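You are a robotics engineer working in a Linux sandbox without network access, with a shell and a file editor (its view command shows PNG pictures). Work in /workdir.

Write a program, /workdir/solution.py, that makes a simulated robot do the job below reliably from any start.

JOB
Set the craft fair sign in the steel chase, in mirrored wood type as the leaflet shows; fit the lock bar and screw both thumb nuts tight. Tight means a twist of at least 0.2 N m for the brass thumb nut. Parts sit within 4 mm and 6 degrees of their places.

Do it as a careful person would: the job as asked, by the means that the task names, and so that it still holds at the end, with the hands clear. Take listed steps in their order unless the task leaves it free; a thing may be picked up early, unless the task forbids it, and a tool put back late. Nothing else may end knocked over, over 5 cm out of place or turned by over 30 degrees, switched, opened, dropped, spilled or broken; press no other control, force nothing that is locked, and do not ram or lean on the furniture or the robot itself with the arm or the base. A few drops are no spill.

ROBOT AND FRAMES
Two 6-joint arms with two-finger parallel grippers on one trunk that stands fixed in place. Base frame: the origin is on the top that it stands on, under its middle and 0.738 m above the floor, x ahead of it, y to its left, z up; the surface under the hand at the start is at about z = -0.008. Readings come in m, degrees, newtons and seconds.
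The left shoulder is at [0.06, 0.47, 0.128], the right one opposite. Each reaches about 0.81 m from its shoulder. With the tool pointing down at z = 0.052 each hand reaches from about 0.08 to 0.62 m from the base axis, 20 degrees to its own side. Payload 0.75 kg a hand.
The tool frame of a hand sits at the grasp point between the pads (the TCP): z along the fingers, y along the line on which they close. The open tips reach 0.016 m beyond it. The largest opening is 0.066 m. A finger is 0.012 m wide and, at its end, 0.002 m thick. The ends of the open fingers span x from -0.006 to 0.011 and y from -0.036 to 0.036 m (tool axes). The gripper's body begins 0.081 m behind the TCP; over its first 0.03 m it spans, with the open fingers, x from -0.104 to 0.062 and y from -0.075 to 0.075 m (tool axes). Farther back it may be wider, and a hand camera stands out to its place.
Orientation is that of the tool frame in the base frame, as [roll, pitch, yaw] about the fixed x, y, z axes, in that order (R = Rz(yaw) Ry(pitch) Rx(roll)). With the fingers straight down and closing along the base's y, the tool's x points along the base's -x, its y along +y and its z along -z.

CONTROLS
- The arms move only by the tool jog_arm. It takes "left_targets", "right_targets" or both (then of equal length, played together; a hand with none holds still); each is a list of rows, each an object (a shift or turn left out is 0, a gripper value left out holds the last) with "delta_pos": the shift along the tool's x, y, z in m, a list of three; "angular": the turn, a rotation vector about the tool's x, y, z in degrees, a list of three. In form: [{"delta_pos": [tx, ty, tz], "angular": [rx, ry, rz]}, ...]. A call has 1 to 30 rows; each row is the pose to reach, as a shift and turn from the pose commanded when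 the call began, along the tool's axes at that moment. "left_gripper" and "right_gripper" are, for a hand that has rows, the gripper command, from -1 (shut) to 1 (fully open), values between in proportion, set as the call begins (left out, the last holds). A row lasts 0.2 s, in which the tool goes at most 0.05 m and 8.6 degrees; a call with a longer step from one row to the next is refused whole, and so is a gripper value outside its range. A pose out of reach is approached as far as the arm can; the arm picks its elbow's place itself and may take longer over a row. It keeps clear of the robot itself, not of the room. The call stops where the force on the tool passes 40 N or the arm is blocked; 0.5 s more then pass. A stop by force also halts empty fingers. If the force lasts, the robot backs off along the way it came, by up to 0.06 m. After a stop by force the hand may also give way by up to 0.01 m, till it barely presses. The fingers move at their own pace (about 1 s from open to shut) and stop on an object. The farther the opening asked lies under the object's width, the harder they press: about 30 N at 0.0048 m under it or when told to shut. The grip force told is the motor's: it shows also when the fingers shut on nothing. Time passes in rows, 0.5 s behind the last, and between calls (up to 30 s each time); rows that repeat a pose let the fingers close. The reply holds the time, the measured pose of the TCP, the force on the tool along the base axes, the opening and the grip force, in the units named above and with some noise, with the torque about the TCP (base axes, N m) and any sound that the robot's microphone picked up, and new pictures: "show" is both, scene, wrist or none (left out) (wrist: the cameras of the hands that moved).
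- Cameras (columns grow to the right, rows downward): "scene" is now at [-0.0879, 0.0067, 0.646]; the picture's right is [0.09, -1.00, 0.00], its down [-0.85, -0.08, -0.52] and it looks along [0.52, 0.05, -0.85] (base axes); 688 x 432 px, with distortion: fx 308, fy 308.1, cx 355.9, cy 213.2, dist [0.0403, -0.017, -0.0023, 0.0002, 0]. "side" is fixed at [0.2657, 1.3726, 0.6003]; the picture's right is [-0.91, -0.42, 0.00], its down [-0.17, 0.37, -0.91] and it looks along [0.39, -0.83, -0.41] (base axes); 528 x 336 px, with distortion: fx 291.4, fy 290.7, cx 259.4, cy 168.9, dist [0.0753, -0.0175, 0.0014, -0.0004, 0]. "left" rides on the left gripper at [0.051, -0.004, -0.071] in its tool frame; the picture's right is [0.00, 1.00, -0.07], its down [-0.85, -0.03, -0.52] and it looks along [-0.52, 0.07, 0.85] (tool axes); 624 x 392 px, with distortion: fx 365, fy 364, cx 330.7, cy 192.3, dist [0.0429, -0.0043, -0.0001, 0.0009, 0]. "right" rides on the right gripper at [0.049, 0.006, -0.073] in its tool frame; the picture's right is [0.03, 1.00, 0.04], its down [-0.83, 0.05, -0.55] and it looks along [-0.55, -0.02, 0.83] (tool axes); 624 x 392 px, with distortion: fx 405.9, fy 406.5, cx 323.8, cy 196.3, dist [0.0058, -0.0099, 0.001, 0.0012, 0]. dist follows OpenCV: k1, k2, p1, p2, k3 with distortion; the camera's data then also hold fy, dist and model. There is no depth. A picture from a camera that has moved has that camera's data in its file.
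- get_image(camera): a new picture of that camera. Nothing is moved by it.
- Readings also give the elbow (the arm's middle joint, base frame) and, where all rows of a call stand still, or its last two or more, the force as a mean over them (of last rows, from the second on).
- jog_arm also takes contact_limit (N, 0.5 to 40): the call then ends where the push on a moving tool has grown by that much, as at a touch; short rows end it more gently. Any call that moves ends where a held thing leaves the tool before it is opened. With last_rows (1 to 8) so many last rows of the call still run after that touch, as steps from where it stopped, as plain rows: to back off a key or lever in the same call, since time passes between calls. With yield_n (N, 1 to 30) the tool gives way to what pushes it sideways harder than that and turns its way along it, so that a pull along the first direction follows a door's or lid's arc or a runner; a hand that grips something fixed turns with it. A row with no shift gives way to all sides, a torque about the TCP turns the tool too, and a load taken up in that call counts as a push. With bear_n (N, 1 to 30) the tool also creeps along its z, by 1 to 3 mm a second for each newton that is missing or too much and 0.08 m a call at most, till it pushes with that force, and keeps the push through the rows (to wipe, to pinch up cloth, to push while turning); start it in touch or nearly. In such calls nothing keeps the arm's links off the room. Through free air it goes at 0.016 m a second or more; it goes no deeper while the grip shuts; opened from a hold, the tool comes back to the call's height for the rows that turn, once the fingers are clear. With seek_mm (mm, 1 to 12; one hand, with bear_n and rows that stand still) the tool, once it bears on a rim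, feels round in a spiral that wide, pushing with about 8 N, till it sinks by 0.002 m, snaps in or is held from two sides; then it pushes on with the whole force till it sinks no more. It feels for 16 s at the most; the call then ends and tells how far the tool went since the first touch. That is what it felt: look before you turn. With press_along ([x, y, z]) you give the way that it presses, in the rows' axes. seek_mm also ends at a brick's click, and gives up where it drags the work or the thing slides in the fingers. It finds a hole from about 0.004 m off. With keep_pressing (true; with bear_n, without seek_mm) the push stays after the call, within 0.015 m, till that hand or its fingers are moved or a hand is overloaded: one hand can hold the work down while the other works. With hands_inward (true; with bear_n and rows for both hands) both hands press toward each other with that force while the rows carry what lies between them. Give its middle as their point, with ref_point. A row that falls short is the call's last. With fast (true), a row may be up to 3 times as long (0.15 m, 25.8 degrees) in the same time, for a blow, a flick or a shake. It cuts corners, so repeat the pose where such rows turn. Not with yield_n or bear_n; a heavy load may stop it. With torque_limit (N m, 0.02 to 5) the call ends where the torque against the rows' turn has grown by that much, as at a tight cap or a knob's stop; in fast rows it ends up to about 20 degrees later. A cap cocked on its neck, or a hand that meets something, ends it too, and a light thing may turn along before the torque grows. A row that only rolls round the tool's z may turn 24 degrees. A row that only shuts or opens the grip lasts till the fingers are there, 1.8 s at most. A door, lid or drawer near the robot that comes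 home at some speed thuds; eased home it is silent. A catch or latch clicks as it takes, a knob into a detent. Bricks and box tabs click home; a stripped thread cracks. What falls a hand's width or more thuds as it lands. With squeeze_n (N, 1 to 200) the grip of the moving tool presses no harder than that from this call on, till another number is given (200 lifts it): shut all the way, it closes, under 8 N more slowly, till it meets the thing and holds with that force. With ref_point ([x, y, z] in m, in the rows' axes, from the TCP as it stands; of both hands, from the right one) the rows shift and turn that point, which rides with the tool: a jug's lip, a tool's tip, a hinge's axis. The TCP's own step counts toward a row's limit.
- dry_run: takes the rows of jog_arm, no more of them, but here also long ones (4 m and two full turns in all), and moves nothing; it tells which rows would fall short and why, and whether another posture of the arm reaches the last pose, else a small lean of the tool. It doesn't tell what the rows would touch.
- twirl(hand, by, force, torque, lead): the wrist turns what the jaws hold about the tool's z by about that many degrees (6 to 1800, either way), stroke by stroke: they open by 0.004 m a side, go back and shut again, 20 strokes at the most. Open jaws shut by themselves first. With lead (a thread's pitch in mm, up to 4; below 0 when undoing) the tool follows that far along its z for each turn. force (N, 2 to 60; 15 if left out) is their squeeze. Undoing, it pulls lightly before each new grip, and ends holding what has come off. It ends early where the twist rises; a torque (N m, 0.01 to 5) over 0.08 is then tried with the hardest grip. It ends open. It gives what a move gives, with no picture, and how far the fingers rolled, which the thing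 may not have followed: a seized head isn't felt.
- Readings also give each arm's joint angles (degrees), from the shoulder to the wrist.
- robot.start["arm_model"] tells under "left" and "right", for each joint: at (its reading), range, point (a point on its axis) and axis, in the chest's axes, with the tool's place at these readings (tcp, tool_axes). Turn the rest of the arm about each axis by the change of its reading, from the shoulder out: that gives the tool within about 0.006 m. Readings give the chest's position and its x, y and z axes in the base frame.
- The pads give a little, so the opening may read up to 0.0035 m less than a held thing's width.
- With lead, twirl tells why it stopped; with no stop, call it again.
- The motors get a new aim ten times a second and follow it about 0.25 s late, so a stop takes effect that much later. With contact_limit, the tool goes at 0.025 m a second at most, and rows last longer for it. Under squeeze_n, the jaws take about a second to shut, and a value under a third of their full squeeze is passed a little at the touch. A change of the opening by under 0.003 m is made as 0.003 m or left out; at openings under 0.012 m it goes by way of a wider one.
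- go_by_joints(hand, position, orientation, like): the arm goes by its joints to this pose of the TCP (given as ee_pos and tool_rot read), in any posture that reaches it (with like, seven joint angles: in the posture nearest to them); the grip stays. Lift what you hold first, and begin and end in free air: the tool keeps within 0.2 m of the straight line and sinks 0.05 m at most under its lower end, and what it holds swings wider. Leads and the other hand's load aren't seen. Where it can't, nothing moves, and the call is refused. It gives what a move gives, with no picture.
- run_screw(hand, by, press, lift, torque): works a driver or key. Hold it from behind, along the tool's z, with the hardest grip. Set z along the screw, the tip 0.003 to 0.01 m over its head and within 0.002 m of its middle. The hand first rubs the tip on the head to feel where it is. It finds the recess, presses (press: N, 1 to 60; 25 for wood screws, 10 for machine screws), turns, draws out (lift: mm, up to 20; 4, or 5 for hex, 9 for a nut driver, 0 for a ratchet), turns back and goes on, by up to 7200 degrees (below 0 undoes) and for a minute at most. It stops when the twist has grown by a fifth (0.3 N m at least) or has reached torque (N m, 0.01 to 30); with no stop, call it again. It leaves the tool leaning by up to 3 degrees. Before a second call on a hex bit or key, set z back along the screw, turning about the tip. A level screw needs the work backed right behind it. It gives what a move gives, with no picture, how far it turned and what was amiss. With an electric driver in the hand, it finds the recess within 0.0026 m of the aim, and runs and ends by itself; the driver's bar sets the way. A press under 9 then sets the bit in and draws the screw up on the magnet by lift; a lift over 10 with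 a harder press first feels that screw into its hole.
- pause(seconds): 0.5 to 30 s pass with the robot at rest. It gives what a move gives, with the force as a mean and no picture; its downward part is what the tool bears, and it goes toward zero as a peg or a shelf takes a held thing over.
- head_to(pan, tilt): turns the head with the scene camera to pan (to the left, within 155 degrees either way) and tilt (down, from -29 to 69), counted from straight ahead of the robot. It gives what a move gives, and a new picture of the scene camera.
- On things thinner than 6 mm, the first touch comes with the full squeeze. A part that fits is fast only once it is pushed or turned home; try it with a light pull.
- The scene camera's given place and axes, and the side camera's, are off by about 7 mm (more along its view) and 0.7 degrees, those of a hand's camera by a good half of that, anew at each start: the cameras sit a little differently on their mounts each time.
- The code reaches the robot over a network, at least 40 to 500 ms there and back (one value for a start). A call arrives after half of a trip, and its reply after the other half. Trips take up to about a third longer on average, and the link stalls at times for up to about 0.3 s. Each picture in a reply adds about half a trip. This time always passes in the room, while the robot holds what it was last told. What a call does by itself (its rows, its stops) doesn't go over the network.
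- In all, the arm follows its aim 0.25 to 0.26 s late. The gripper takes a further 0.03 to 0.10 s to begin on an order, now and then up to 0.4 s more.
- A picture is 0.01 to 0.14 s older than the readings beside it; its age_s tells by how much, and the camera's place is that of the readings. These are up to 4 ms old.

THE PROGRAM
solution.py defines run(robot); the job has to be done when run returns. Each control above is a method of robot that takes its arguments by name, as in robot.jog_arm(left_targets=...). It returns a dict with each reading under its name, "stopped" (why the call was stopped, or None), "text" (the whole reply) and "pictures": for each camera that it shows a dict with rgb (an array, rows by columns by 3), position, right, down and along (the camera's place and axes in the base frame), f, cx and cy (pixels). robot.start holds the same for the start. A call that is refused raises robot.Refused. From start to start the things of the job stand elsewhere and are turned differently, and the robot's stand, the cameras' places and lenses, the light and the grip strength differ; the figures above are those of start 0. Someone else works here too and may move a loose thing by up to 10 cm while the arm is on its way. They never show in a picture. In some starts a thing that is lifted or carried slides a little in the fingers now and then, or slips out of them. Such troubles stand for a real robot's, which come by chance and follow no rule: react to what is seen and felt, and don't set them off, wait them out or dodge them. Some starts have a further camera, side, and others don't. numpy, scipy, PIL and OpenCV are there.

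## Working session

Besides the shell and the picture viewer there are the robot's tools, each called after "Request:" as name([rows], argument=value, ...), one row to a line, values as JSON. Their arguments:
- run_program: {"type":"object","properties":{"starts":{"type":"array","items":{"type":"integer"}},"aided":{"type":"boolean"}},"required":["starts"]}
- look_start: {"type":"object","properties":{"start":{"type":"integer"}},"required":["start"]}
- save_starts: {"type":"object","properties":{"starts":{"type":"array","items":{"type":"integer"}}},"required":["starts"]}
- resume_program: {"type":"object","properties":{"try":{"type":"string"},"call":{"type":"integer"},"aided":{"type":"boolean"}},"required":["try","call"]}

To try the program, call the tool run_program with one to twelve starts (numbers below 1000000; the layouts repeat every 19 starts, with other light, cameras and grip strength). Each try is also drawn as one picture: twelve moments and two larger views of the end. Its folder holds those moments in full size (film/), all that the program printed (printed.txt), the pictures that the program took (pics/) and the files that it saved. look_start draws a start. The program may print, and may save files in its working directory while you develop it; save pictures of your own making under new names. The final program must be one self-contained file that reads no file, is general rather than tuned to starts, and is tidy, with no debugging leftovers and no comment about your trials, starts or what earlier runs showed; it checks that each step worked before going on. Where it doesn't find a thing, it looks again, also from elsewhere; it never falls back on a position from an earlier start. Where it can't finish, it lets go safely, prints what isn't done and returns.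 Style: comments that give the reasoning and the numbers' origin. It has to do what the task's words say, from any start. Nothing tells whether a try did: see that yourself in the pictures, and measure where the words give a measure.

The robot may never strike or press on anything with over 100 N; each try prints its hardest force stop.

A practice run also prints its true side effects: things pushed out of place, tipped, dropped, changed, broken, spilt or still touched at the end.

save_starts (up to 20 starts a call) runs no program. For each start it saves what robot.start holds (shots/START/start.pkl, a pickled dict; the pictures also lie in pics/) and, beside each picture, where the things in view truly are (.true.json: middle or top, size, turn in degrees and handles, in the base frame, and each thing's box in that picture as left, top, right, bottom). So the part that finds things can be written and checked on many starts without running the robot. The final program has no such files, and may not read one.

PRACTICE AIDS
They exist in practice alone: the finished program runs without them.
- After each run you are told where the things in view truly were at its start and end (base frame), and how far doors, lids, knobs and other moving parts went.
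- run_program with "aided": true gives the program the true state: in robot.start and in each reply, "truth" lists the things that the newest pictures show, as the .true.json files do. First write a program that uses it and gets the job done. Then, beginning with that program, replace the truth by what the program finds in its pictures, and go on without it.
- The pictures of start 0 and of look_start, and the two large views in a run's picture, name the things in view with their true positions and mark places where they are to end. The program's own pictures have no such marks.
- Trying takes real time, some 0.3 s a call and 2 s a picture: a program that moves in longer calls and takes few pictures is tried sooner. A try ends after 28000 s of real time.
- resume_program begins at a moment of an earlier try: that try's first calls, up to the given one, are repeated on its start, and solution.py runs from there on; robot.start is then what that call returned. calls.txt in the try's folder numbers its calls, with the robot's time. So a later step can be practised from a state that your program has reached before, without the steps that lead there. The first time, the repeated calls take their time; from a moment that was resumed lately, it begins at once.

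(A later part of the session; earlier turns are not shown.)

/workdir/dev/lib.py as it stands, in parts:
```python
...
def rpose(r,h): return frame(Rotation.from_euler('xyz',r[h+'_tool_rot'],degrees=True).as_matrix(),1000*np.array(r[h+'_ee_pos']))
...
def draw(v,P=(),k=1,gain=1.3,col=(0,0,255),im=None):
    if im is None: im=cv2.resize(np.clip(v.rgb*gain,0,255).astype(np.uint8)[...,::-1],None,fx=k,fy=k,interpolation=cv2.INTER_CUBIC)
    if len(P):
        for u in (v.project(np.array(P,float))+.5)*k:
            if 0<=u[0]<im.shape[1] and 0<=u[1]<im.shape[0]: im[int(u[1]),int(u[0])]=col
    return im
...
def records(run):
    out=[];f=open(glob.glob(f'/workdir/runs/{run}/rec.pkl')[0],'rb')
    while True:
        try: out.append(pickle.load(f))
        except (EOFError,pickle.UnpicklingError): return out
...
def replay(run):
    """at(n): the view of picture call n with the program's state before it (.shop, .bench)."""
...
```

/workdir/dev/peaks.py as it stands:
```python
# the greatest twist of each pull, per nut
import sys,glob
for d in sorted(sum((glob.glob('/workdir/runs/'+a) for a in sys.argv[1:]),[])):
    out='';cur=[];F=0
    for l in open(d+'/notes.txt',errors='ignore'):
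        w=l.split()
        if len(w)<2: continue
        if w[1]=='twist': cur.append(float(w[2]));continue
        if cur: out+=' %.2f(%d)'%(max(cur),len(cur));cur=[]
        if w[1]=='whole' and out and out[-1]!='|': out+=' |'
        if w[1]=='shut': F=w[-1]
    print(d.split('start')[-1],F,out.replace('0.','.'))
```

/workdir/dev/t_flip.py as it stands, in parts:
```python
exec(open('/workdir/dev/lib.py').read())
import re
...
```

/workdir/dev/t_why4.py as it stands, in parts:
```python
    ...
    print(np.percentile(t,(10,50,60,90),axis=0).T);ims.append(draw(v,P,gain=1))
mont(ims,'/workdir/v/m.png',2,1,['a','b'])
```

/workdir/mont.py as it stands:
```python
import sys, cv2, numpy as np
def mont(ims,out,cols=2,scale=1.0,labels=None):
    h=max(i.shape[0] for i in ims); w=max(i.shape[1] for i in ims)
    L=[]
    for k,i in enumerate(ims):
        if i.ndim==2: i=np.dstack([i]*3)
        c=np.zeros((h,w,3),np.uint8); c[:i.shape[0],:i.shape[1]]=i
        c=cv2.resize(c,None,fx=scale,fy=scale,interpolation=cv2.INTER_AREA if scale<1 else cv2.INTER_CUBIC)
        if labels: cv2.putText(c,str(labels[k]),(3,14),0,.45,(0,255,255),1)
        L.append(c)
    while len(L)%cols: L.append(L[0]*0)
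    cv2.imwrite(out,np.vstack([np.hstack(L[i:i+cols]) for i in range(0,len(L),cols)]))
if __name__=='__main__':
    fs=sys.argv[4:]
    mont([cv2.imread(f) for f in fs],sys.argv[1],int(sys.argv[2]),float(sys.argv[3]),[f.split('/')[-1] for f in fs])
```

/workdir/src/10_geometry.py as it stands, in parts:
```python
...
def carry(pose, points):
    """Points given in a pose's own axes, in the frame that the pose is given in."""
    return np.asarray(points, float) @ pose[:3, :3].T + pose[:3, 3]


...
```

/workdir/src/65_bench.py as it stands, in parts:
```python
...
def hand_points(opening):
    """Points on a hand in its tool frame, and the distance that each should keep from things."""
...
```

Request:
run_program(starts=[57013,57014,57015,57016,57017,57018,57019,640211,640777,641303,641950,642424])

```text
start 57013: the program ran to its end; ended at 1364 s after 569 calls; force stops 0; side effects: none; picture: runs/045_start57013/film.png
truly, at the start (base frame, m): steel type chase middle [0.286, 0.115, 0.025], turned -91.0 degrees; letter r block middle [0.383, -0.156, 0.02], turned -123.0 degrees; letter i block middle [0.267, 0.494, 0.02], turned 153.0 degrees; letter a block middle [0.181, -0.254, 0.02], turned -141.0 degrees; letter f block middle [0.423, 0.313, 0.02], turned -94.0 degrees; flower block middle [0.253, 0.341, 0.02], turned -70.0 degrees; letter t block middle [0.147, 0.293, 0.008], turned 146.0 degrees; letter f block middle [0.376, -0.21, 0.02], turned -107.0 degrees; letter a block middle [0.286, 0.433, 0.02], turned -139.0 degrees; letter r block middle [0.184, -0.154, 0.02], turned 130.0 degrees; letter c block middle [0.267, -0.108, 0.02], turned 123.0 degrees; lock bar middle [0.211, 0.094, 0.015], turned 91.0 degrees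; brass thumb nut middle [0.378, 0.06, 0.017], turned 95.0 degrees; brass thumb nut middle [0.398, 0.145, 0.017], turned 84.0 degrees; blue work board middle [0.346, 0.095, 0.003], turned -90.0 degrees; typesetting leaflet middle [0.632, 0.098, 0.129], turned -90.0 degrees
truly, at the end (base frame, m): steel type chase middle [0.286, 0.115, 0.025], turned -91.0 degrees; letter r block middle [0.292, 0.228, 0.03], turned -91.0 degrees; letter i block middle [0.291, 0.207, 0.03], turned 89.0 degrees; letter a block middle [0.29, 0.057, 0.03], turned -91.0 degrees; letter f block middle [0.291, 0.16, 0.03], turned -91.0 degrees; flower block middle [0.29, 0.133, 0.03], turned -91.0 degrees; letter t block middle [0.29, 0.105, 0.03], turned -91.0 degrees; letter f block middle [0.29, 0.083, 0.03], turned -91.0 degrees; letter a block middle [0.291, 0.186, 0.03], turned -91.0 degrees; letter r block middle [0.289, 0.029, 0.03], turned -91.0 degrees; letter c block middle [0.289, 0.002, 0.03], turned -91.0 degrees; lock bar middle [0.261, 0.115, 0.024], turned 89.0 degrees; brass thumb nut middle [0.259, -0.054, 0.038], turned 80.0 degrees; brass thumb nut middle [0.263, 0.284, 0.038], turned -107.0 degrees; purple t-shirt middle [0.322, -0.469, 0.029], its own corners (two of the hem, then the upper outer ends) [[0.235, -0.478, -0.002], [0.309, -0.464, -0.002], [0.369, -0.568, -0.002], [0.263, -0.395, -0.002]], the middle of its top edge [0.41, -0.495, -0.002], 21% lying open; blue work board middle [0.346, 0.095, 0.003], turned -90.0 degrees
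The sign is set, the lock bar is on and both thumb nuts are tight.

start 57014: the program ran to its end; ended at 1432 s after 618 calls; force stops 0; side effects: none; picture: runs/045_start57014/film.png
truly, at the start (base frame, m): steel type chase middle [0.32, 0.204, 0.026], turned -85.0 degrees; letter r block middle [0.177, 0.591, 0.021], turned -33.0 degrees; letter i block middle [0.257, 0.446, 0.021], turned -149.0 degrees; letter a block middle [0.41, -0.169, 0.021], turned -132.0 degrees; letter f block middle [0.289, 0.527, 0.021], turned -56.0 degrees; flower block middle [0.294, -0.201, 0.021], turned -111.0 degrees; letter t block middle [0.214, 0.525, 0.021], turned 28.0 degrees; letter f block middle [0.167, -0.198, 0.009], turned -15.0 degrees; letter a block middle [0.229, 0.58, 0.021], turned -12.0 degrees; letter r block middle [0.221, -0.181, 0.021], turned -21.0 degrees; letter c block middle [0.41, -0.018, 0.021], turned 38.0 degrees; lock bar middle [0.227, 0.192, 0.016], turned 88.0 degrees; brass thumb nut middle [0.431, 0.255, 0.018], turned -174.0 degrees; brass thumb nut middle [0.435, 0.077, 0.018], turned -172.0 degrees; blue work board middle [0.35, 0.203, 0.004], turned -88.0 degrees; purple t-shirt middle [0.34, -0.361, 0.03], its own corners (two of the hem, then the upper outer ends) [[0.253, -0.372, -0.001], [0.326, -0.356, -0.001], [0.389, -0.459, -0.001], [0.278, -0.288, -0.001]], the middle of its top edge [0.428, -0.384, 0.0], 21% lying open
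truly, at the end (base frame, m): steel type chase middle [0.32, 0.204, 0.026], turned -86.0 degrees; letter r block middle [0.316, 0.317, 0.031], turned -86.0 degrees; letter i block middle [0.317, 0.297, 0.031], turned -86.0 degrees; letter a block middle [0.329, 0.147, 0.031], turned -86.0 degrees; letter f block middle [0.321, 0.25, 0.031], turned -86.0 degrees; flower block middle [0.323, 0.223, 0.031], turned 94.0 degrees; letter t block middle [0.325, 0.195, 0.031], turned -86.0 degrees; letter f block middle [0.326, 0.173, 0.031], turned -86.0 degrees; letter a block middle [0.319, 0.275, 0.031], turned -86.0 degrees; letter r block middle [0.331, 0.119, 0.031], turned -86.0 degrees; letter c block middle [0.333, 0.091, 0.031], turned -86.0 degrees; lock bar middle [0.296, 0.202, 0.026], turned 94.0 degrees; brass thumb nut middle [0.282, 0.37, 0.039], turned -138.0 degrees; brass thumb nut middle [0.308, 0.035, 0.039], turned 26.0 degrees; purple t-shirt middle [0.34, -0.361, 0.03], its own corners (two of the hem, then the upper outer ends) [[0.253, -0.372, -0.001], [0.326, -0.356, -0.001], [0.389, -0.459, -0.001], [0.278, -0.288, -0.001]], the middle of its top edge [0.428, -0.384, 0.0], 21% lying open; blue work board middle [0.35, 0.204, 0.004], turned -88.0 degrees
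The sign is set, the lock bar is on and both thumb nuts are tight.

start 57015: the program ran to its end; ended at 2212 s after 724 calls; force stops 0; side effects: none; picture: runs/045_start57015/film.png
truly, at the start (base frame, m): steel type chase middle [0.327, 0.199, 0.026], turned -89.0 degrees; letter r block middle [0.178, -0.186, 0.01], turned 105.0 degrees; letter i block middle [0.183, 0.595, 0.016], turned -61.0 degrees; letter a block middle [0.274, 0.579, 0.022], turned -46.0 degrees; letter f block middle [0.331, 0.458, 0.022], turned 157.0 degrees; flower block middle [0.376, -0.034, 0.022], turned -146.0 degrees; letter t block middle [0.366, 0.59, 0.022], turned 95.0 degrees; letter f block middle [0.368, -0.204, 0.022], turned 24.0 degrees; letter a block middle [0.227, 0.516, 0.022], turned 9.0 degrees; letter r block middle [0.283, -0.256, 0.012], turned 39.0 degrees; letter c block middle [0.334, -0.136, 0.022], turned -86.0 degrees; lock bar middle [0.236, 0.198, 0.016], turned 92.0 degrees; brass thumb nut middle [0.509, 0.36, 0.018], turned 115.0 degrees; brass thumb nut middle [0.477, 0.235, 0.018], turned -116.0 degrees; purple t-shirt middle [0.352, -0.365, 0.031], its own corners (two of the hem, then the upper outer ends) [[0.265, -0.375, 0.0], [0.339, -0.36, 0.0], [0.4, -0.463, 0.0], [0.292, -0.291, 0.0]], the middle of its top edge [0.441, -0.389, 0.0], 21% lying open; blue work board middle [0.371, 0.2, 0.005], turned -89.0 degrees
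truly, at the end (base frame, m): steel type chase middle [0.327, 0.199, 0.026], turned -89.0 degrees; letter r block middle [0.329, 0.31, 0.031], turned -89.0 degrees; letter i block middle [0.33, 0.29, 0.031], turned 91.0 degrees; letter a block middle [0.332, 0.144, 0.031], turned -89.0 degrees; letter f block middle [0.33, 0.244, 0.031], turned -89.0 degrees; flower block middle [0.331, 0.218, 0.031], turned 91.0 degrees; letter t block middle [0.331, 0.191, 0.031], turned -89.0 degrees; letter f block middle [0.331, 0.169, 0.031], turned -89.0 degrees; letter a block middle [0.33, 0.269, 0.031], turned -89.0 degrees; letter r block middle [0.332, 0.116, 0.031], turned -89.0 degrees; letter c block middle [0.332, 0.091, 0.031], turned -89.0 degrees; lock bar middle [0.303, 0.199, 0.026], turned 91.0 degrees; brass thumb nut middle [0.3, 0.363, 0.039], turned 169.0 degrees; brass thumb nut middle [0.304, 0.035, 0.039], turned 153.0 degrees; purple t-shirt middle [0.352, -0.365, 0.031], its own corners (two of the hem, then the upper outer ends) [[0.265, -0.375, 0.0], [0.339, -0.36, 0.0], [0.4, -0.463, 0.0], [0.292, -0.291, 0.0]], the middle of its top edge [0.441, -0.389, 0.0], 21% lying open; blue work board middle [0.371, 0.2, 0.005], turned -89.0 degrees
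The sign is set, the lock bar is on and both thumb nuts are tight.

start 57016: the program ran to its end; ended at 1516 s after 588 calls; force stops 0; side effects: none; picture: runs/045_start57016/film.png
truly, at the start (base frame, m): steel type chase middle [0.322, 0.145, 0.027], turned -95.0 degrees; letter r block middle [0.285, 0.362, 0.023], turned 115.0 degrees; letter i block middle [0.22, 0.422, 0.023], turned -34.0 degrees; letter a block middle [0.272, -0.164, 0.023], turned 160.0 degrees; letter f block middle [0.435, 0.456, 0.023], turned 110.0 degrees; flower block middle [0.39, -0.131, 0.023], turned 72.0 degrees; letter t block middle [0.273, -0.237, 0.023], turned -118.0 degrees; letter f block middle [0.35, -0.248, 0.023], turned -121.0 degrees; letter a block middle [0.339, 0.532, 0.023], turned 38.0 degrees; letter r block middle [0.154, -0.065, 0.013], turned -133.0 degrees; letter c block middle [0.226, 0.512, 0.023], turned 147.0 degrees; lock bar middle [0.231, 0.136, 0.017], turned 85.0 degrees; brass thumb nut middle [0.427, 0.184, 0.019], turned 76.0 degrees; brass thumb nut middle [0.456, -0.023, 0.019], turned -151.0 degrees; blue work board middle [0.353, 0.144, 0.006], turned -92.0 degrees; typesetting leaflet middle [0.669, 0.167, 0.132], turned -94.0 degrees
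truly, at the end (base frame, m): steel type chase middle [0.322, 0.145, 0.027], turned -95.0 degrees; letter r block middle [0.335, 0.252, 0.032], turned -95.0 degrees; letter i block middle [0.333, 0.232, 0.032], turned 85.0 degrees; letter a block middle [0.321, 0.091, 0.032], turned -95.0 degrees; letter f block middle [0.329, 0.188, 0.032], turned -95.0 degrees; flower block middle [0.327, 0.163, 0.032], turned 85.0 degrees; letter t block middle [0.325, 0.136, 0.032], turned -95.0 degrees; letter f block middle [0.323, 0.115, 0.032], turned -95.0 degrees; letter a block middle [0.331, 0.212, 0.032], turned -95.0 degrees; letter r block middle [0.319, 0.065, 0.032], turned -95.0 degrees; letter c block middle [0.317, 0.038, 0.032], turned -95.0 degrees; lock bar middle [0.298, 0.147, 0.027], turned 85.0 degrees; brass thumb nut middle [0.311, 0.306, 0.04], turned 176.0 degrees; brass thumb nut middle [0.285, -0.011, 0.04], turned -67.0 degrees; purple t-shirt middle [0.31, -0.419, 0.032], its own corners (two of the hem, then the upper outer ends) [[0.222, -0.425, 0.001], [0.297, -0.413, 0.001], [0.353, -0.519, 0.001], [0.253, -0.342, 0.001]], the middle of its top edge [0.397, -0.447, 0.002], 21% lying open; blue work board middle [0.353, 0.144, 0.006], turned -92.0 degrees
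The sign is set, the lock bar is on and both thumb nuts are tight.

start 57017: the program ran to its end; ended at 1179 s after 506 calls; force stops 0; side effects: none; picture: runs/045_start57017/film.png
truly, at the start (base frame, m): steel type chase middle [0.354, 0.076, 0.019], turned -92.0 degrees; letter r block middle [0.233, 0.44, 0.014], turned 107.0 degrees; letter i block middle [0.355, 0.424, 0.014], turned 83.0 degrees; letter a block middle [0.265, -0.209, 0.014], turned 64.0 degrees; letter f block middle [0.321, 0.304, 0.014], turned -129.0 degrees; flower block middle [0.23, -0.279, 0.014], turned -22.0 degrees; letter t block middle [0.465, 0.304, 0.014], turned 58.0 degrees; letter f block middle [0.368, -0.336, 0.014], turned -108.0 degrees; letter a block middle [0.243, 0.37, 0.014], turned 105.0 degrees; letter r block middle [0.195, -0.139, 0.014], turned -40.0 degrees; letter c block middle [0.279, -0.306, 0.014], turned -80.0 degrees; lock bar middle [0.233, 0.077, 0.009], turned 90.0 degrees; brass thumb nut middle [0.483, -0.028, 0.011], turned -57.0 degrees; brass thumb nut middle [0.472, 0.257, 0.011], turned -162.0 degrees; blue work board middle [0.368, 0.074, -0.003], turned -91.0 degrees; typesetting leaflet middle [0.658, 0.138, 0.123], turned -91.0 degrees
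truly, at the end (base frame, m): steel type chase middle [0.354, 0.076, 0.019], turned -92.0 degrees; letter r block middle [0.364, 0.19, 0.024], turned -92.0 degrees; letter i block middle [0.362, 0.17, 0.024], turned 88.0 degrees; letter a block middle [0.356, 0.018, 0.024], turned -92.0 degrees; letter f block middle [0.36, 0.122, 0.024], turned -92.0 degrees; flower block middle [0.359, 0.095, 0.024], turned -92.0 degrees; letter t block middle [0.358, 0.066, 0.024], turned -92.0 degrees; letter f block middle [0.357, 0.043, 0.024], turned -92.0 degrees; letter a block middle [0.361, 0.148, 0.024], turned -92.0 degrees; letter r block middle [0.355, -0.011, 0.024], turned -92.0 degrees; letter c block middle [0.354, -0.038, 0.024], turned -92.0 degrees; lock bar middle [0.329, 0.078, 0.019], turned 88.0 degrees; brass thumb nut middle [0.321, -0.094, 0.032], turned 33.0 degrees; brass thumb nut middle [0.336, 0.248, 0.032], turned 163.0 degrees; purple t-shirt middle [0.329, -0.489, 0.023], its own corners (two of the hem, then the upper outer ends) [[0.242, -0.496, -0.008], [0.316, -0.484, -0.008], [0.374, -0.589, -0.008], [0.272, -0.413, -0.008]], the middle of its top edge [0.417, -0.517, -0.008], 21% lying open; blue work board middle [0.368, 0.074, -0.003], turned -91.0 degrees
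The sign is set, the lock bar is on and both thumb nuts are tight.

start 57018: the program ran to its end; ended at 1718 s after 729 calls; force stops 0; side effects: none; picture: runs/045_start57018/film.png
truly, at the start (base frame, m): steel type chase middle [0.32, 0.082, 0.024], turned -87.0 degrees; letter r block middle [0.369, -0.314, 0.019], turned -24.0 degrees; letter i block middle [0.214, 0.395, 0.019], turned 88.0 degrees; letter a block middle [0.28, -0.23, 0.019], turned 118.0 degrees; letter f block middle [0.404, 0.4, 0.019], turned 51.0 degrees; flower block middle [0.452, -0.254, 0.019], turned 79.0 degrees; letter t block middle [0.313, -0.153, 0.019], turned -154.0 degrees; letter f block middle [0.291, 0.3, 0.019], turned 75.0 degrees; letter a block middle [0.381, -0.153, 0.019], turned -101.0 degrees; letter r block middle [0.228, 0.3, 0.019], turned -66.0 degrees; letter c block middle [0.287, 0.353, 0.019], turned 108.0 degrees; lock bar middle [0.234, 0.067, 0.013], turned 96.0 degrees; brass thumb nut middle [0.386, 0.312, 0.015], turned -55.0 degrees; brass thumb nut middle [0.405, 0.163, 0.015], turned 107.0 degrees; blue work board middle [0.364, 0.084, 0.001], turned -87.0 degrees; typesetting leaflet middle [0.678, 0.104, 0.128], turned -88.0 degrees
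truly, at the end (base frame, m): steel type chase middle [0.32, 0.083, 0.024], turned -87.0 degrees; letter r block middle [0.328, -0.004, 0.029], turned -88.0 degrees; letter i block middle [0.32, 0.177, 0.029], turned -87.0 degrees; letter a block middle [0.327, 0.025, 0.029], turned -88.0 degrees; letter f block middle [0.325, 0.051, 0.029], turned -88.0 degrees; flower block middle [0.323, 0.102, 0.029], turned 93.0 degrees; letter t block middle [0.324, 0.074, 0.029], turned -88.0 degrees; letter f block middle [0.322, 0.129, 0.029], turned -87.0 degrees; letter a block middle [0.321, 0.155, 0.029], turned -87.0 degrees; letter r block middle [0.319, 0.198, 0.029], turned -87.0 degrees; letter c block middle [0.329, -0.033, 0.029], turned -87.0 degrees; lock bar middle [0.294, 0.082, 0.023], turned 93.0 degrees; brass thumb nut middle [0.302, -0.09, 0.037], turned 71.0 degrees; brass thumb nut middle [0.286, 0.253, 0.037], turned 35.0 degrees; purple t-shirt middle [0.372, -0.485, 0.028], its own corners (two of the hem, then the upper outer ends) [[0.286, -0.499, -0.003], [0.359, -0.481, -0.003], [0.424, -0.582, -0.004], [0.309, -0.414, -0.004]], the middle of its top edge [0.461, -0.506, -0.003], 21% lying open; blue work board middle [0.364, 0.085, 0.001], turned -87.0 degrees
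The sign is set, the lock bar is on and both thumb nuts are tight.

start 57019: the program ran to its end; ended at 1337 s after 526 calls; force stops 0; side effects: none; picture: runs/045_start57019/film.png
truly, at the start (base frame, m): steel type chase middle [0.293, 0.107, 0.019], turned -95.0 degrees; letter r block middle [0.242, -0.282, 0.014], turned -111.0 degrees; letter i block middle [0.227, 0.447, 0.014], turned 150.0 degrees; letter a block middle [0.252, 0.326, 0.014], turned 113.0 degrees; letter f block middle [0.289, 0.484, 0.014], turned -124.0 degrees; flower block middle [0.127, -0.255, 0.002], turned -179.0 degrees; letter t block middle [0.463, 0.319, 0.014], turned -149.0 degrees; letter f block middle [0.302, -0.243, 0.014], turned 4.0 degrees; letter a block middle [0.29, -0.303, 0.014], turned 163.0 degrees; letter r block middle [0.157, -0.16, 0.014], turned 175.0 degrees; letter c block middle [0.285, 0.404, 0.014], turned 121.0 degrees; lock bar middle [0.205, 0.084, 0.009], turned 88.0 degrees; brass thumb nut middle [0.452, 0.265, 0.011], turned -48.0 degrees; brass thumb nut middle [0.44, -0.063, 0.011], turned 66.0 degrees; purple t-shirt middle [0.282, -0.485, 0.024], its own corners (two of the hem, then the upper outer ends) [[0.194, -0.489, -0.007], [0.269, -0.479, -0.007], [0.323, -0.587, -0.007], [0.227, -0.407, -0.007]], the middle of its top edge [0.368, -0.516, -0.007], 21% lying open; blue work board middle [0.339, 0.077, -0.002], turned -93.0 degrees
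truly, at the end (base frame, m): steel type chase middle [0.293, 0.107, 0.019], turned -95.0 degrees; letter r block middle [0.289, 0.025, 0.024], turned -96.0 degrees; letter i block middle [0.305, 0.195, 0.024], turned -95.0 degrees; letter a block middle [0.303, 0.174, 0.024], turned -95.0 degrees; letter f block middle [0.3, 0.15, 0.024], turned -95.0 degrees; flower block middle [0.298, 0.124, 0.024], turned -95.0 degrees; letter t block middle [0.295, 0.098, 0.024], turned -95.0 degrees; letter f block middle [0.293, 0.076, 0.024], turned -95.0 degrees; letter a block middle [0.292, 0.052, 0.024], turned -95.0 degrees; letter r block middle [0.307, 0.214, 0.024], turned -95.0 degrees; letter c block middle [0.287, -0.002, 0.024], turned -95.0 degrees; lock bar middle [0.268, 0.11, 0.018], turned 85.0 degrees; brass thumb nut middle [0.284, 0.269, 0.032], turned 1.0 degrees; brass thumb nut middle [0.254, -0.051, 0.032], turned -73.0 degrees; purple t-shirt middle [0.282, -0.485, 0.024], its own corners (two of the hem, then the upper outer ends) [[0.194, -0.489, -0.007], [0.269, -0.479, -0.007], [0.323, -0.587, -0.007], [0.227, -0.407, -0.007]], the middle of its top edge [0.368, -0.516, -0.007], 21% lying open; blue work board middle [0.339, 0.077, -0.002], turned -93.0 degrees
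The sign is set, the lock bar is on and both thumb nuts are tight.

start 640211: the program ran to its end; ended at 2036 s after 711 calls; force stops 0; side effects: none; picture: runs/045_start640211/film.png
truly, at the start (base frame, m): steel type chase middle [0.329, 0.096, 0.027], turned -93.0 degrees; letter r block middle [0.295, -0.231, 0.022], turned 12.0 degrees; letter i block middle [0.197, 0.501, 0.022], turned 80.0 degrees; letter a block middle [0.241, -0.319, 0.022], turned 53.0 degrees; letter f block middle [0.361, 0.499, 0.022], turned -91.0 degrees; flower block middle [0.348, -0.228, 0.022], turned 149.0 degrees; letter t block middle [0.189, 0.306, 0.022], turned -36.0 degrees; letter f block middle [0.314, 0.468, 0.022], turned 82.0 degrees; letter a block middle [0.251, 0.412, 0.022], turned -145.0 degrees; letter r block middle [0.163, -0.202, 0.012], turned -126.0 degrees; letter c block middle [0.378, -0.295, 0.022], turned 44.0 degrees; lock bar middle [0.226, 0.097, 0.017], turned 93.0 degrees; brass thumb nut middle [0.436, -0.073, 0.019], turned -91.0 degrees; brass thumb nut middle [0.463, 0.095, 0.019], turned 165.0 degrees; blue work board middle [0.361, 0.101, 0.005], turned -88.0 degrees; purple t-shirt middle [0.352, -0.464, 0.031], its own corners (two of the hem, then the upper outer ends) [[0.265, -0.475, 0.0], [0.339, -0.459, 0.0], [0.402, -0.561, 0.0], [0.291, -0.39, 0.0]], the middle of its top edge [0.441, -0.487, 0.001], 21% lying open
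truly, at the end (base frame, m): steel type chase middle [0.329, 0.097, 0.027], turned -93.0 degrees; letter r block middle [0.34, 0.206, 0.032], turned -93.0 degrees; letter i block middle [0.339, 0.186, 0.032], turned -93.0 degrees; letter a block middle [0.33, 0.041, 0.032], turned -93.0 degrees; letter f block middle [0.332, 0.066, 0.032], turned -93.0 degrees; flower block middle [0.335, 0.115, 0.032], turned 87.0 degrees; letter t block middle [0.333, 0.088, 0.032], turned -93.0 degrees; letter f block middle [0.336, 0.141, 0.032], turned -93.0 degrees; letter a block middle [0.337, 0.165, 0.032], turned -93.0 degrees; letter r block middle [0.329, 0.014, 0.032], turned -93.0 degrees; letter c block middle [0.327, -0.012, 0.032], turned -93.0 degrees; lock bar middle [0.305, 0.098, 0.026], turned 87.0 degrees; brass thumb nut middle [0.314, 0.261, 0.039], turned -125.0 degrees; brass thumb nut middle [0.296, -0.065, 0.039], turned -55.0 degrees; purple t-shirt middle [0.352, -0.464, 0.031], its own corners (two of the hem, then the upper outer ends) [[0.265, -0.475, 0.0], [0.339, -0.459, 0.0], [0.402, -0.561, 0.0], [0.291, -0.39, 0.0]], the middle of its top edge [0.441, -0.487, 0.001], 21% lying open; blue work board middle [0.362, 0.101, 0.005], turned -88.0 degrees
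The sign is set, the lock bar is on and both thumb nuts are tight.

start 640777: the program ran to its end; ended at 1735 s after 680 calls; force stops 0; side effects: none; picture: runs/045_start640777/film.png
truly, at the start (base frame, m): steel type chase middle [0.316, 0.048, 0.027], turned -86.0 degrees; letter r block middle [0.223, 0.291, 0.022], turned -33.0 degrees; letter i block middle [0.175, 0.337, 0.017], turned -91.0 degrees; letter a block middle [0.276, -0.209, 0.022], turned -179.0 degrees; letter f block middle [0.275, 0.284, 0.022], turned 58.0 degrees; flower block middle [0.303, -0.314, 0.022], turned 146.0 degrees; letter t block middle [0.354, 0.435, 0.022], turned 56.0 degrees; letter f block middle [0.41, -0.268, 0.022], turned -6.0 degrees; letter a block middle [0.392, -0.207, 0.022], turned 164.0 degrees; letter r block middle [0.166, -0.031, 0.01], turned 174.0 degrees; letter c block middle [0.275, 0.408, 0.022], turned -108.0 degrees; lock bar middle [0.22, 0.055, 0.017], turned -91.0 degrees; brass thumb nut middle [0.43, -0.002, 0.019], turned 78.0 degrees; brass thumb nut middle [0.443, 0.034, 0.019], turned -40.0 degrees; blue work board middle [0.355, 0.062, 0.005], turned -90.0 degrees; typesetting leaflet middle [0.667, 0.029, 0.132], turned -90.0 degrees
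truly, at the end (base frame, m): steel type chase middle [0.316, 0.048, 0.027], turned -86.0 degrees; letter r block middle [0.313, 0.158, 0.032], turned -86.0 degrees; letter a block middle [0.315, 0.117, 0.032], turned -86.0 degrees; letter f block middle [0.317, 0.092, 0.032], turned -86.0 degrees; flower block middle [0.319, 0.066, 0.032], turned -86.0 degrees; letter t block middle [0.321, 0.039, 0.032], turned -86.0 degrees; letter f block middle [0.322, 0.017, 0.032], turned -86.0 degrees; letter a block middle [0.324, -0.008, 0.032], turned -86.0 degrees; letter r block middle [0.325, -0.035, 0.032], turned -86.0 degrees; letter c block middle [0.327, -0.063, 0.032], turned -86.0 degrees; lock bar middle [0.292, 0.046, 0.027], turned -86.0 degrees; brass thumb nut middle [0.302, -0.117, 0.04], turned 28.0 degrees; brass thumb nut middle [0.28, 0.21, 0.04], turned 157.0 degrees; purple t-shirt middle [0.343, -0.482, 0.032], its own corners (two of the hem, then the upper outer ends) [[0.256, -0.492, 0.001], [0.33, -0.477, 0.001], [0.391, -0.58, 0.0], [0.283, -0.408, 0.0]], the middle of its top edge [0.431, -0.506, 0.001], 21% lying open; blue work board middle [0.355, 0.062, 0.005], turned -90.0 degrees
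The sign is set, the lock bar is on and both thumb nuts are tight.

start 641303: the program ran to its end; ended at 1581 s after 588 calls; force stops 0; side effects: none; picture: runs/045_start641303/film.png
truly, at the start (base frame, m): steel type chase middle [0.327, 0.199, 0.026], turned -89.0 degrees; letter r block middle [0.178, -0.186, 0.01], turned 105.0 degrees; letter i block middle [0.183, 0.595, 0.016], turned -61.0 degrees; letter a block middle [0.274, 0.579, 0.022], turned -46.0 degrees; letter f block middle [0.331, 0.458, 0.022], turned 157.0 degrees; flower block middle [0.376, -0.034, 0.022], turned -146.0 degrees; letter t block middle [0.366, 0.59, 0.022], turned 95.0 degrees; letter f block middle [0.368, -0.204, 0.022], turned 24.0 degrees; letter a block middle [0.227, 0.516, 0.022], turned 9.0 degrees; letter r block middle [0.283, -0.256, 0.012], turned 39.0 degrees; letter c block middle [0.334, -0.136, 0.022], turned -86.0 degrees; lock bar middle [0.236, 0.198, 0.016], turned 92.0 degrees; brass thumb nut middle [0.509, 0.36, 0.018], turned 115.0 degrees; brass thumb nut middle [0.477, 0.235, 0.018], turned -116.0 degrees; purple t-shirt middle [0.352, -0.365, 0.031], its own corners (two of the hem, then the upper outer ends) [[0.265, -0.375, 0.0], [0.339, -0.36, 0.0], [0.4, -0.463, 0.0], [0.292, -0.291, 0.0]], the middle of its top edge [0.441, -0.389, 0.0], 21% lying open; blue work board middle [0.371, 0.2, 0.005], turned -89.0 degrees
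truly, at the end (base frame, m): steel type chase middle [0.327, 0.199, 0.026], turned -89.0 degrees; letter r block middle [0.329, 0.31, 0.031], turned -89.0 degrees; letter i block middle [0.33, 0.289, 0.031], turned 91.0 degrees; letter a block middle [0.332, 0.144, 0.031], turned -89.0 degrees; letter f block middle [0.33, 0.244, 0.031], turned -89.0 degrees; flower block middle [0.331, 0.218, 0.031], turned 91.0 degrees; letter t block middle [0.331, 0.19, 0.031], turned -89.0 degrees; letter f block middle [0.331, 0.168, 0.031], turned -89.0 degrees; letter a block middle [0.33, 0.269, 0.031], turned -89.0 degrees; letter r block middle [0.332, 0.116, 0.031], turned -89.0 degrees; letter c block middle [0.332, 0.09, 0.031], turned -89.0 degrees; lock bar middle [0.302, 0.199, 0.026], turned 91.0 degrees; brass thumb nut middle [0.3, 0.363, 0.039], turned -156.0 degrees; brass thumb nut middle [0.304, 0.035, 0.039], turned 171.0 degrees; purple t-shirt middle [0.352, -0.364, 0.028], its own corners (two of the hem, then the upper outer ends) [[0.265, -0.375, 0.0], [0.339, -0.36, 0.0], [0.4, -0.463, 0.0], [0.292, -0.291, 0.0]], the middle of its top edge [0.44, -0.389, 0.0], 21% lying open; blue work board middle [0.371, 0.2, 0.005], turned -89.0 degrees
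The sign is set, the lock bar is on and both thumb nuts are tight.

start 641950: the program ran to its end; ended at 1278 s after 532 calls; force stops 0; side effects: none; picture: runs/045_start641950/film.png
truly, at the start (base frame, m): steel type chase middle [0.322, 0.145, 0.027], turned -95.0 degrees; letter r block middle [0.285, 0.362, 0.023], turned 115.0 degrees; letter i block middle [0.22, 0.422, 0.023], turned -34.0 degrees; letter a block middle [0.272, -0.164, 0.023], turned 159.0 degrees; letter f block middle [0.435, 0.456, 0.023], turned 110.0 degrees; flower block middle [0.39, -0.131, 0.023], turned 72.0 degrees; letter t block middle [0.273, -0.238, 0.023], turned -118.0 degrees; letter f block middle [0.35, -0.248, 0.023], turned -121.0 degrees; letter a block middle [0.34, 0.531, 0.023], turned 38.0 degrees; letter r block middle [0.154, -0.065, 0.013], turned -133.0 degrees; letter c block middle [0.227, 0.512, 0.023], turned 147.0 degrees; lock bar middle [0.231, 0.136, 0.017], turned 85.0 degrees; brass thumb nut middle [0.427, 0.184, 0.019], turned 76.0 degrees; brass thumb nut middle [0.456, -0.023, 0.019], turned -151.0 degrees; blue work board middle [0.353, 0.144, 0.006], turned -92.0 degrees; purple t-shirt middle [0.31, -0.419, 0.032], its own corners (two of the hem, then the upper outer ends) [[0.222, -0.425, 0.001], [0.297, -0.413, 0.001], [0.353, -0.519, 0.001], [0.253, -0.342, 0.001]], the middle of its top edge [0.397, -0.447, 0.002], 21% lying open
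truly, at the end (base frame, m): steel type chase middle [0.322, 0.145, 0.027], turned -95.0 degrees; letter r block middle [0.335, 0.251, 0.032], turned -95.0 degrees; letter i block middle [0.333, 0.232, 0.032], turned 85.0 degrees; letter a block middle [0.321, 0.091, 0.032], turned -95.0 degrees; letter f block middle [0.329, 0.188, 0.032], turned -95.0 degrees; flower block middle [0.327, 0.162, 0.032], turned 85.0 degrees; letter t block middle [0.325, 0.136, 0.032], turned -95.0 degrees; letter f block middle [0.323, 0.115, 0.032], turned -95.0 degrees; letter a block middle [0.332, 0.212, 0.032], turned -95.0 degrees; letter r block middle [0.319, 0.064, 0.032], turned -95.0 degrees; letter c block middle [0.317, 0.037, 0.032], turned -95.0 degrees; lock bar middle [0.299, 0.146, 0.027], turned 85.0 degrees; brass thumb nut middle [0.312, 0.305, 0.04], turned -162.0 degrees; brass thumb nut middle [0.285, -0.011, 0.04], turned 15.0 degrees; purple t-shirt middle [0.31, -0.419, 0.032], its own corners (two of the hem, then the upper outer ends) [[0.222, -0.425, 0.001], [0.297, -0.413, 0.001], [0.353, -0.519, 0.001], [0.253, -0.342, 0.001]], the middle of its top edge [0.397, -0.447, 0.002], 21% lying open; blue work board middle [0.353, 0.144, 0.006], turned -92.0 degrees
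The sign is set, the lock bar is on and both thumb nuts are tight.

start 642424: the program ran to its end; ended at 1510 s after 616 calls; force stops 0; side effects: none; picture: runs/045_start642424/film.png
truly, at the start (base frame, m): steel type chase middle [0.327, 0.199, 0.026], turned -89.0 degrees; letter r block middle [0.178, -0.186, 0.01], turned 105.0 degrees; letter i block middle [0.183, 0.595, 0.016], turned -61.0 degrees; letter a block middle [0.274, 0.579, 0.022], turned -46.0 degrees; letter f block middle [0.331, 0.458, 0.022], turned 157.0 degrees; flower block middle [0.376, -0.034, 0.022], turned -146.0 degrees; letter t block middle [0.366, 0.59, 0.022], turned 95.0 degrees; letter f block middle [0.368, -0.204, 0.022], turned 24.0 degrees; letter a block middle [0.227, 0.516, 0.022], turned 9.0 degrees; letter r block middle [0.283, -0.256, 0.012], turned 39.0 degrees; letter c block middle [0.334, -0.136, 0.022], turned -86.0 degrees; lock bar middle [0.236, 0.198, 0.016], turned 92.0 degrees; brass thumb nut middle [0.509, 0.36, 0.018], turned 115.0 degrees; brass thumb nut middle [0.477, 0.235, 0.018], turned -116.0 degrees; purple t-shirt middle [0.352, -0.365, 0.031], its own corners (two of the hem, then the upper outer ends) [[0.265, -0.375, 0.0], [0.339, -0.36, 0.0], [0.4, -0.463, 0.0], [0.292, -0.291, 0.0]], the middle of its top edge [0.441, -0.389, 0.0], 21% lying open; blue work board middle [0.371, 0.2, 0.005], turned -89.0 degrees
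truly, at the end (base frame, m): steel type chase middle [0.327, 0.199, 0.026], turned -89.0 degrees; letter r block middle [0.329, 0.31, 0.031], turned -89.0 degrees; letter i block middle [0.33, 0.29, 0.031], turned 91.0 degrees; letter a block middle [0.332, 0.144, 0.031], turned -89.0 degrees; letter f block middle [0.33, 0.244, 0.031], turned -89.0 degrees; flower block middle [0.331, 0.218, 0.031], turned 91.0 degrees; letter t block middle [0.331, 0.19, 0.031], turned -89.0 degrees; letter f block middle [0.331, 0.169, 0.031], turned -89.0 degrees; letter a block middle [0.33, 0.269, 0.031], turned -89.0 degrees; letter r block middle [0.332, 0.116, 0.031], turned -89.0 degrees; letter c block middle [0.332, 0.09, 0.031], turned -89.0 degrees; lock bar middle [0.302, 0.2, 0.026], turned 91.0 degrees; brass thumb nut middle [0.3, 0.363, 0.039], turned -154.0 degrees; brass thumb nut middle [0.304, 0.035, 0.039], turned 154.0 degrees; purple t-shirt middle [0.352, -0.364, 0.029], its own corners (two of the hem, then the upper outer ends) [[0.265, -0.375, 0.0], [0.339, -0.36, 0.0], [0.4, -0.463, 0.0], [0.292, -0.291, 0.0]], the middle of its top edge [0.44, -0.389, 0.0], 21% lying open; blue work board middle [0.371, 0.2, 0.005], turned -89.0 degrees
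The sign is set, the lock bar is on and both thumb nuts are tight.
```

```bash
cd /workdir && for d in runs/045_*; do echo "$d: $(grep -c 'GONE' $d/notes.txt) gone, $(grep -c 'MISSED' $d/notes.txt) missed, $(grep -c 'PUT AWAY' $d/notes.txt) putaway, $(grep -c 'STUCK' $d/notes.txt) stuck, $(grep -c 'left the tool' $d/notes.txt) slips, $(grep -c 'REFUSED' $d/notes.txt) refused"; done; python3 dev/peaks.py '045_*'; ls runs/045_start640777/film; ls runs/045_start640777/pics | tail -6; tail -2 runs/045_start640777/notes.txt | cut -c1-200; grep -n "move letter R" runs/045_start641303/notes.txt
```

```text
runs/045_start57013: 0 gone, 0 missed, 0 putaway, 0 stuck, 0 slips, 0 refused
runs/045_start57014: 0 gone, 0 missed, 0 putaway, 0 stuck, 0 slips, 0 refused
runs/045_start57015: 0 gone, 0 missed, 0 putaway, 0 stuck, 0 slips, 0 refused
runs/045_start57016: 1 gone, 0 missed, 0 putaway, 0 stuck, 0 slips, 0 refused
runs/045_start57017: 0 gone, 0 missed, 0 putaway, 0 stuck, 0 slips, 0 refused
runs/045_start57018: 0 gone, 0 missed, 1 putaway, 0 stuck, 1 slips, 0 refused
runs/045_start57019: 0 gone, 0 missed, 0 putaway, 0 stuck, 0 slips, 0 refused
runs/045_start640211: 1 gone, 0 missed, 0 putaway, 0 stuck, 0 slips, 0 refused
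runs/045_start640777: 0 gone, 0 missed, 0 putaway, 0 stuck, 0 slips, 0 refused
runs/045_start641303: 0 gone, 0 missed, 0 putaway, 0 stuck, 0 slips, 0 refused
runs/045_start641950: 0 gone, 0 missed, 0 putaway, 0 stuck, 0 slips, 0 refused
runs/045_start642424: 1 gone, 0 missed, 0 putaway, 0 stuck, 0 slips, 0 refused
57013 25.9  .40(13) .45(6) | .39(9) .40(6) .36(7) .38(6) |
57014 33.1  .48(8) | .48(13) |
57015 23.8  .31(5) .26(5) .26(4) .33(5) | .29(13) .39(10) .35(3) .35(6) |
57016 33.2  .38(6) .43(6) | .29(9) .42(9) |
57017 32.9  .42(9) | .48(12) |
57018 24.2  .33(13) .35(6) .35(6) .30(4) | .37(12) .28(6) .26(6) .25(7) |
57019 33.1  .43(15) | .24(11) .44(9) |
640211 27.4  .43(9) | .35(8) .42(5) |
640777 22.4  .31(5) .40(7) .34(6) .33(6) | .35(12) .35(6) .34(5) .30(7) |
641303 33.5  .38(13) .44(4) | .42(12) |
641950 28.8  .45(11) | .43(10) |
642424 33.1  .48(13) | .36(15) .46(6) |
00_0s.png
01_44s.png
02_134s.png
03_194s.png
04_282s.png
05_395s.png
06_609s.png
07_841s.png
08_1046s.png
09_1230s.png
10_1515s.png
11_1735s.png
733_right.json
733_right.png
735_right.json
735_right.png
737_right.json
737_right.png
678 inspected [ 0.13 -0.57 -0.    0.11] [ 0.16 -0.62  0.    0.03] [ 0.12 -0.76  0.    0.06] [ 0.11 -0.88  0.    0.06] [-0.11 -0.84 -0.    0.11] [-0.18 -0.79 -0.    0.04] [-0.23 -0.67  0.    0.02] [-0.
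680 end: sim 1734.90 real 1997.36 cpu 54.19
8:42 move letter R [-198. -383.   -1.] 0 right False [-140. -222.    0.] tilt 0 0
13:54 move letter R [-141. -223.   11.] 0 left True [-40. 111.   9.] tilt 0 0
38:104 move letter R [-40. 110.  20.] 0 left True [-39. 111.   9.] tilt 0 0
118:242 move letter R [ -94. -455.    1.] 90 right False [-137. -212.   13.] tilt 0 0
131:264 move letter R [-139. -221.   13.] 90 right False [-127. -277.    6.] tilt 25 38
138:280 move letter R [-127. -275.   11.] 0 left True [-39. -83.   9.] tilt 10 10
```

```bash
cd /workdir && cat > dev/t_tmp.py <<'E'
exec(open('/workdir/dev/lib.py').read())
NOTES=False
ims=[cv2.imread('runs/045_start640777/pics/733_right.png'),cv2.imread('runs/045_start640777/pics/737_right.png')];lab=['640777 end','640777 end']
at=replay('045_start641303')
for n in [k for k in at.calls if 236<k<252][:4]:
    ims.append(draw(at(n)));lab.append(str(n))
mont(ims,'/workdir/v/m.png',2,1,lab)
E
python3 dev/t_tmp.py; grep -E "twist|nut \[" runs/045_start57018/notes.txt | tail -42 | cut -c1-70 | paste - - 
```

```text
590   nut [ 0.07 -0.28] 5.59 0.54 []	599   nut [ 0.05 -0.29] 4.78 0.58 []
608   nut [ 0.08 -0.32] 4.16 0.61 []	616   nut [ 0.14 -0.32] 3.45 0.59 []
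626   nut [ 0.06 -0.3 ] 2.62 0.58 []	634   nut [ 0.05 -0.3 ] 1.71 0.65 []
641   nut [ 0.07 -0.27] 1.03 0.58 []	650   nut [ 0.03 -0.27] 0.92 0.61 []
656   twist 0.13 lag 0.26 [-0.06 -0.05] 24.40	657   twist 0.01 lag 0.22 [-0.2   0.01] 24.10
658   twist 0.03 lag 0.20 [0.21 0.01] 24.10	659   twist 0.14 lag 0.27 [0.29 0.1 ] 23.70
660   twist 0.24 lag 0.38 [0.29 0.2 ] 23.70	661   twist 0.23 lag 0.40 [0.02 0.16] 23.70
662   twist 0.37 lag 0.52 [-0.07  0.29] 23.70	663   twist 0.34 lag 0.49 [-0.14  0.42] 23.70
664   twist 0.27 lag 0.51 [-0.32  0.4 ] 23.70	665   twist 0.27 lag 0.44 [-0.43  0.74] 24.10
666   twist 0.23 lag 0.44 [-0.21  0.9 ] 24.10	667   twist 0.33 lag 0.45 [-0.33  0.85] 24.40
670   nut [ 0.06 -0.3 ] 1.03 0.57 []	678   twist 0.26 lag 0.39 [ 0.11 -0.04] 23.70
679   twist 0.25 lag 0.46 [0.22 0.06] 23.70	680   twist 0.28 lag 0.53 [0.34 0.04] 23.70
681   twist 0.24 lag 0.46 [0.87 0.35] 24.10	682   twist 0.21 lag 0.38 [0.44 0.27] 24.10
683   twist 0.20 lag 0.41 [0.44 0.14] 24.40	686   nut [ 0.03 -0.3 ] 0.99 0.62 []
694   twist 0.13 lag 0.30 [ 0.15 -0.04] 23.70	695   twist 0.23 lag 0.37 [ 0.33 -0.07] 23.70
696   twist 0.26 lag 0.41 [ 0.54 -0.21] 23.70	697   twist 0.24 lag 0.44 [ 1.05 -0.17] 23.70
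698   twist 0.25 lag 0.39 [ 1.55 -0.36] 24.10	699   twist 0.26 lag 0.41 [ 1.96 -0.6 ] 24.10
702   nut [ 0.11 -0.17] 1.18 0.46 []	710   twist 0.13 lag 0.32 [ 0.17 -0.05] 23.70
711   twist 0.20 lag 0.39 [ 0.27 -0.02] 23.70	712   twist 0.24 lag 0.47 [ 0.24 -0.26] 23.70
713   twist 0.25 lag 0.44 [ 0.55 -0.43] 23.70	714   twist 0.23 lag 0.40 [ 0.81 -0.6 ] 24.10
715   twist 0.18 lag 0.37 [ 1.19 -0.99] 24.10	716   twist 0.13 lag 0.34 [ 1.76 -1.39] 24.10
```

View /workdir/v/m.png

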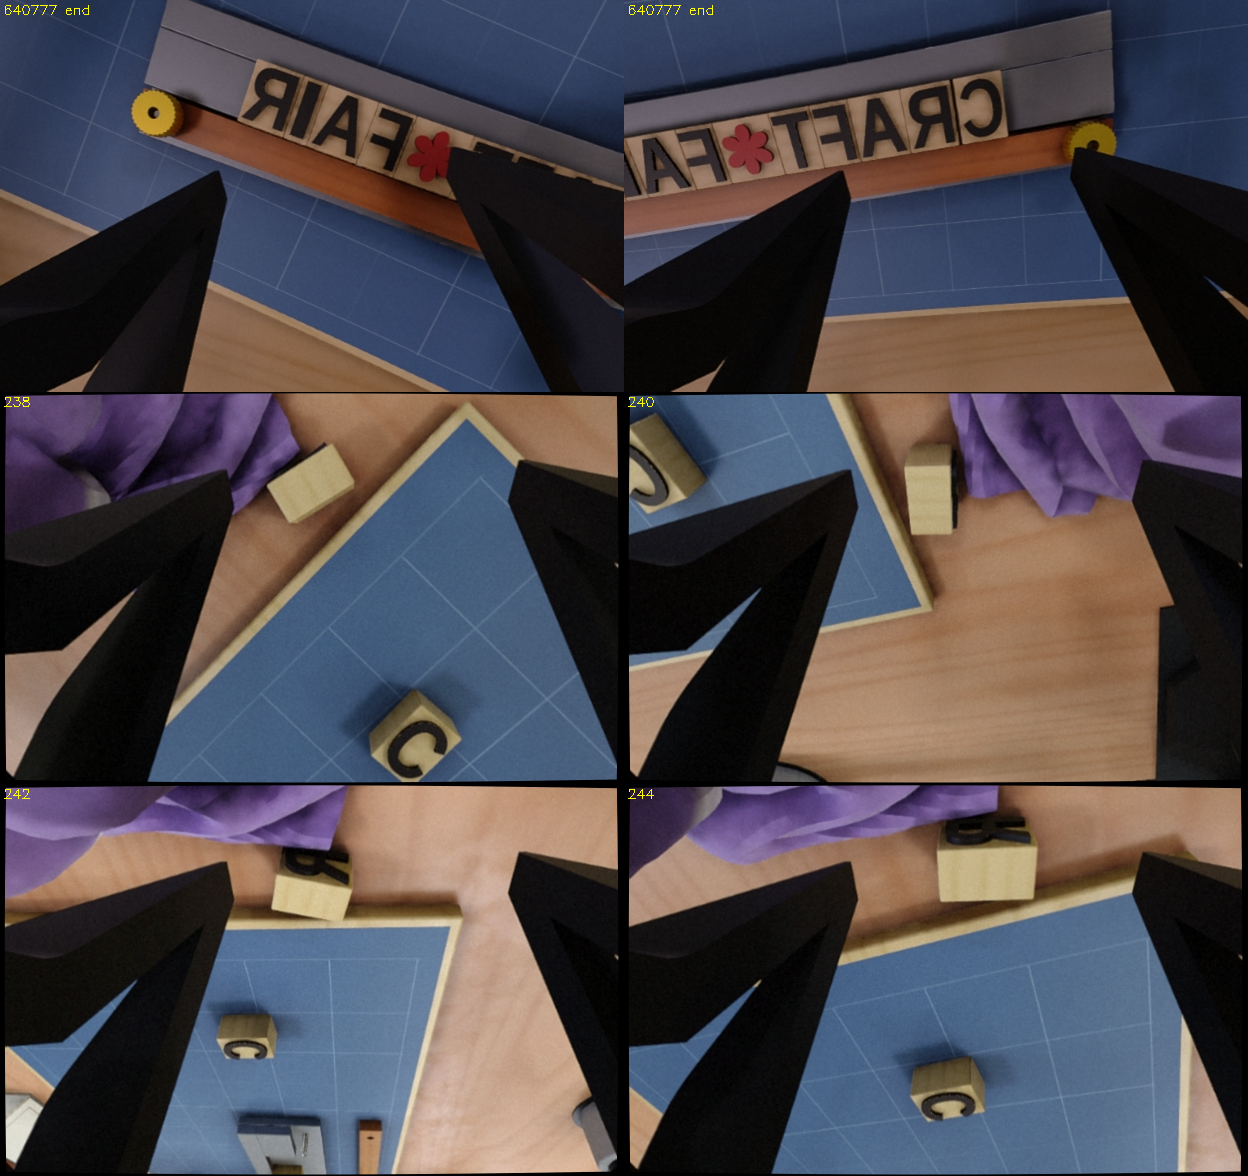

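```bash
cd /workdir && cat > dev/t_tmp.py <<'E'
exec(open('/workdir/dev/lib.py').read())
NOTES=False
poly=np.array([[265,-375],[292,-291],[441,-300],[441,-389],[400,-463],[300,-440]],np.float32)
for run in ('045_start641303','045_start642424','045_start57015'):
    R=records(run);out=[]
    for n,(_,_,r) in enumerate(R):
        if not isinstance(r,dict): continue
        P=carry(rpose(r,'right'),hand_points(round(1000*r['right_width']))[0]);P=P[(P[:,2]<130)&(P[:,1]<-270)]
        z=[p[2] for p in P if cv2.pointPolygonTest(poly,(float(p[0]),float(p[1])),True)>-10]
        if z: out.append((n,round(min(z))))
    print(run,out)
E
python3 dev/t_tmp.py; grep -A8 "move letter R \[ -9" runs/045_start641303/notes.txt runs/045_start57015/notes.txt | cut -c10-150
```

```text
045_start641303 [(194, 119), (195, 119), (239, 103), (240, 103), (241, 92), (242, 92), (243, 71), (244, 70), (245, 71), (246, 52), (247, 52), (248, 114)]
045_start642424 [(208, 119), (209, 119), (252, 106), (253, 106), (254, 92), (255, 91), (256, 93), (257, 93), (258, 103), (259, 54), (260, 53), (261, 116)]
045_start57015 [(256, 118), (257, 118), (300, 111), (301, 111), (302, 99), (303, 99), (304, 71), (305, 71), (306, 71), (307, 41), (308, 54), (309, 115)]
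start641303/notes.txt:242 move letter R [ -94. -455.    1.] 90 right False [-137. -212.   13.] tilt 0 0
start641303/notes.txt-246   down [-1.03  0.38 -1.19]
start641303/notes.txt-247   shut -1.2 [-1.03  0.48 -1.28] 33.4
start641303/notes.txt-250   held [ 1.6   0.75 -2.87  2.08  2.87  0.45] 0.73
start641303/notes.txt-254   placed False [ 0.    0.   -0.36  0.3  -1.33  0.  ]
start641303/notes.txt-256 search [-136. -224.    0.]
start641303/notes.txt-258 search [-118. -260.    0.]
start641303/notes.txt-258   unread [-138. -219.   13.] [ 0.25  0.97 -0.  ] 0.68 -0.01 2
start641303/notes.txt-258   unread [-139. -221.   13.] [-0.25 -0.97  0.  ] 0.68 0.06 2

start57015/notes.txt:303 move letter R [ -94. -455.    1.] 90 right False [-137. -212.   13.] tilt 0 0
start57015/notes.txt-307   down [-0.45 -0.62 -0.46]
start57015/notes.txt-308   shut -0.8 [-0.35 -0.41 -0.65] 23.6
start57015/notes.txt-311   held [ 0.93  2.16 -2.03  0.05  1.71 -0.2 ] 0.80
start57015/notes.txt-315   placed False [ 0.    0.   -0.19  0.37 -0.76  0.  ]
start57015/notes.txt-317 search [-136. -222.    0.]
start57015/notes.txt-319 search [-176. -220.    0.]
start57015/notes.txt-319   unread [-137. -218.   13.] [ 0.25  0.97 -0.  ] 0.87 0.00 2
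start57015/notes.txt-319   unread [-138. -220.   13.] [-0.25 -0.97  0.  ] 0.87 0.00 2
```

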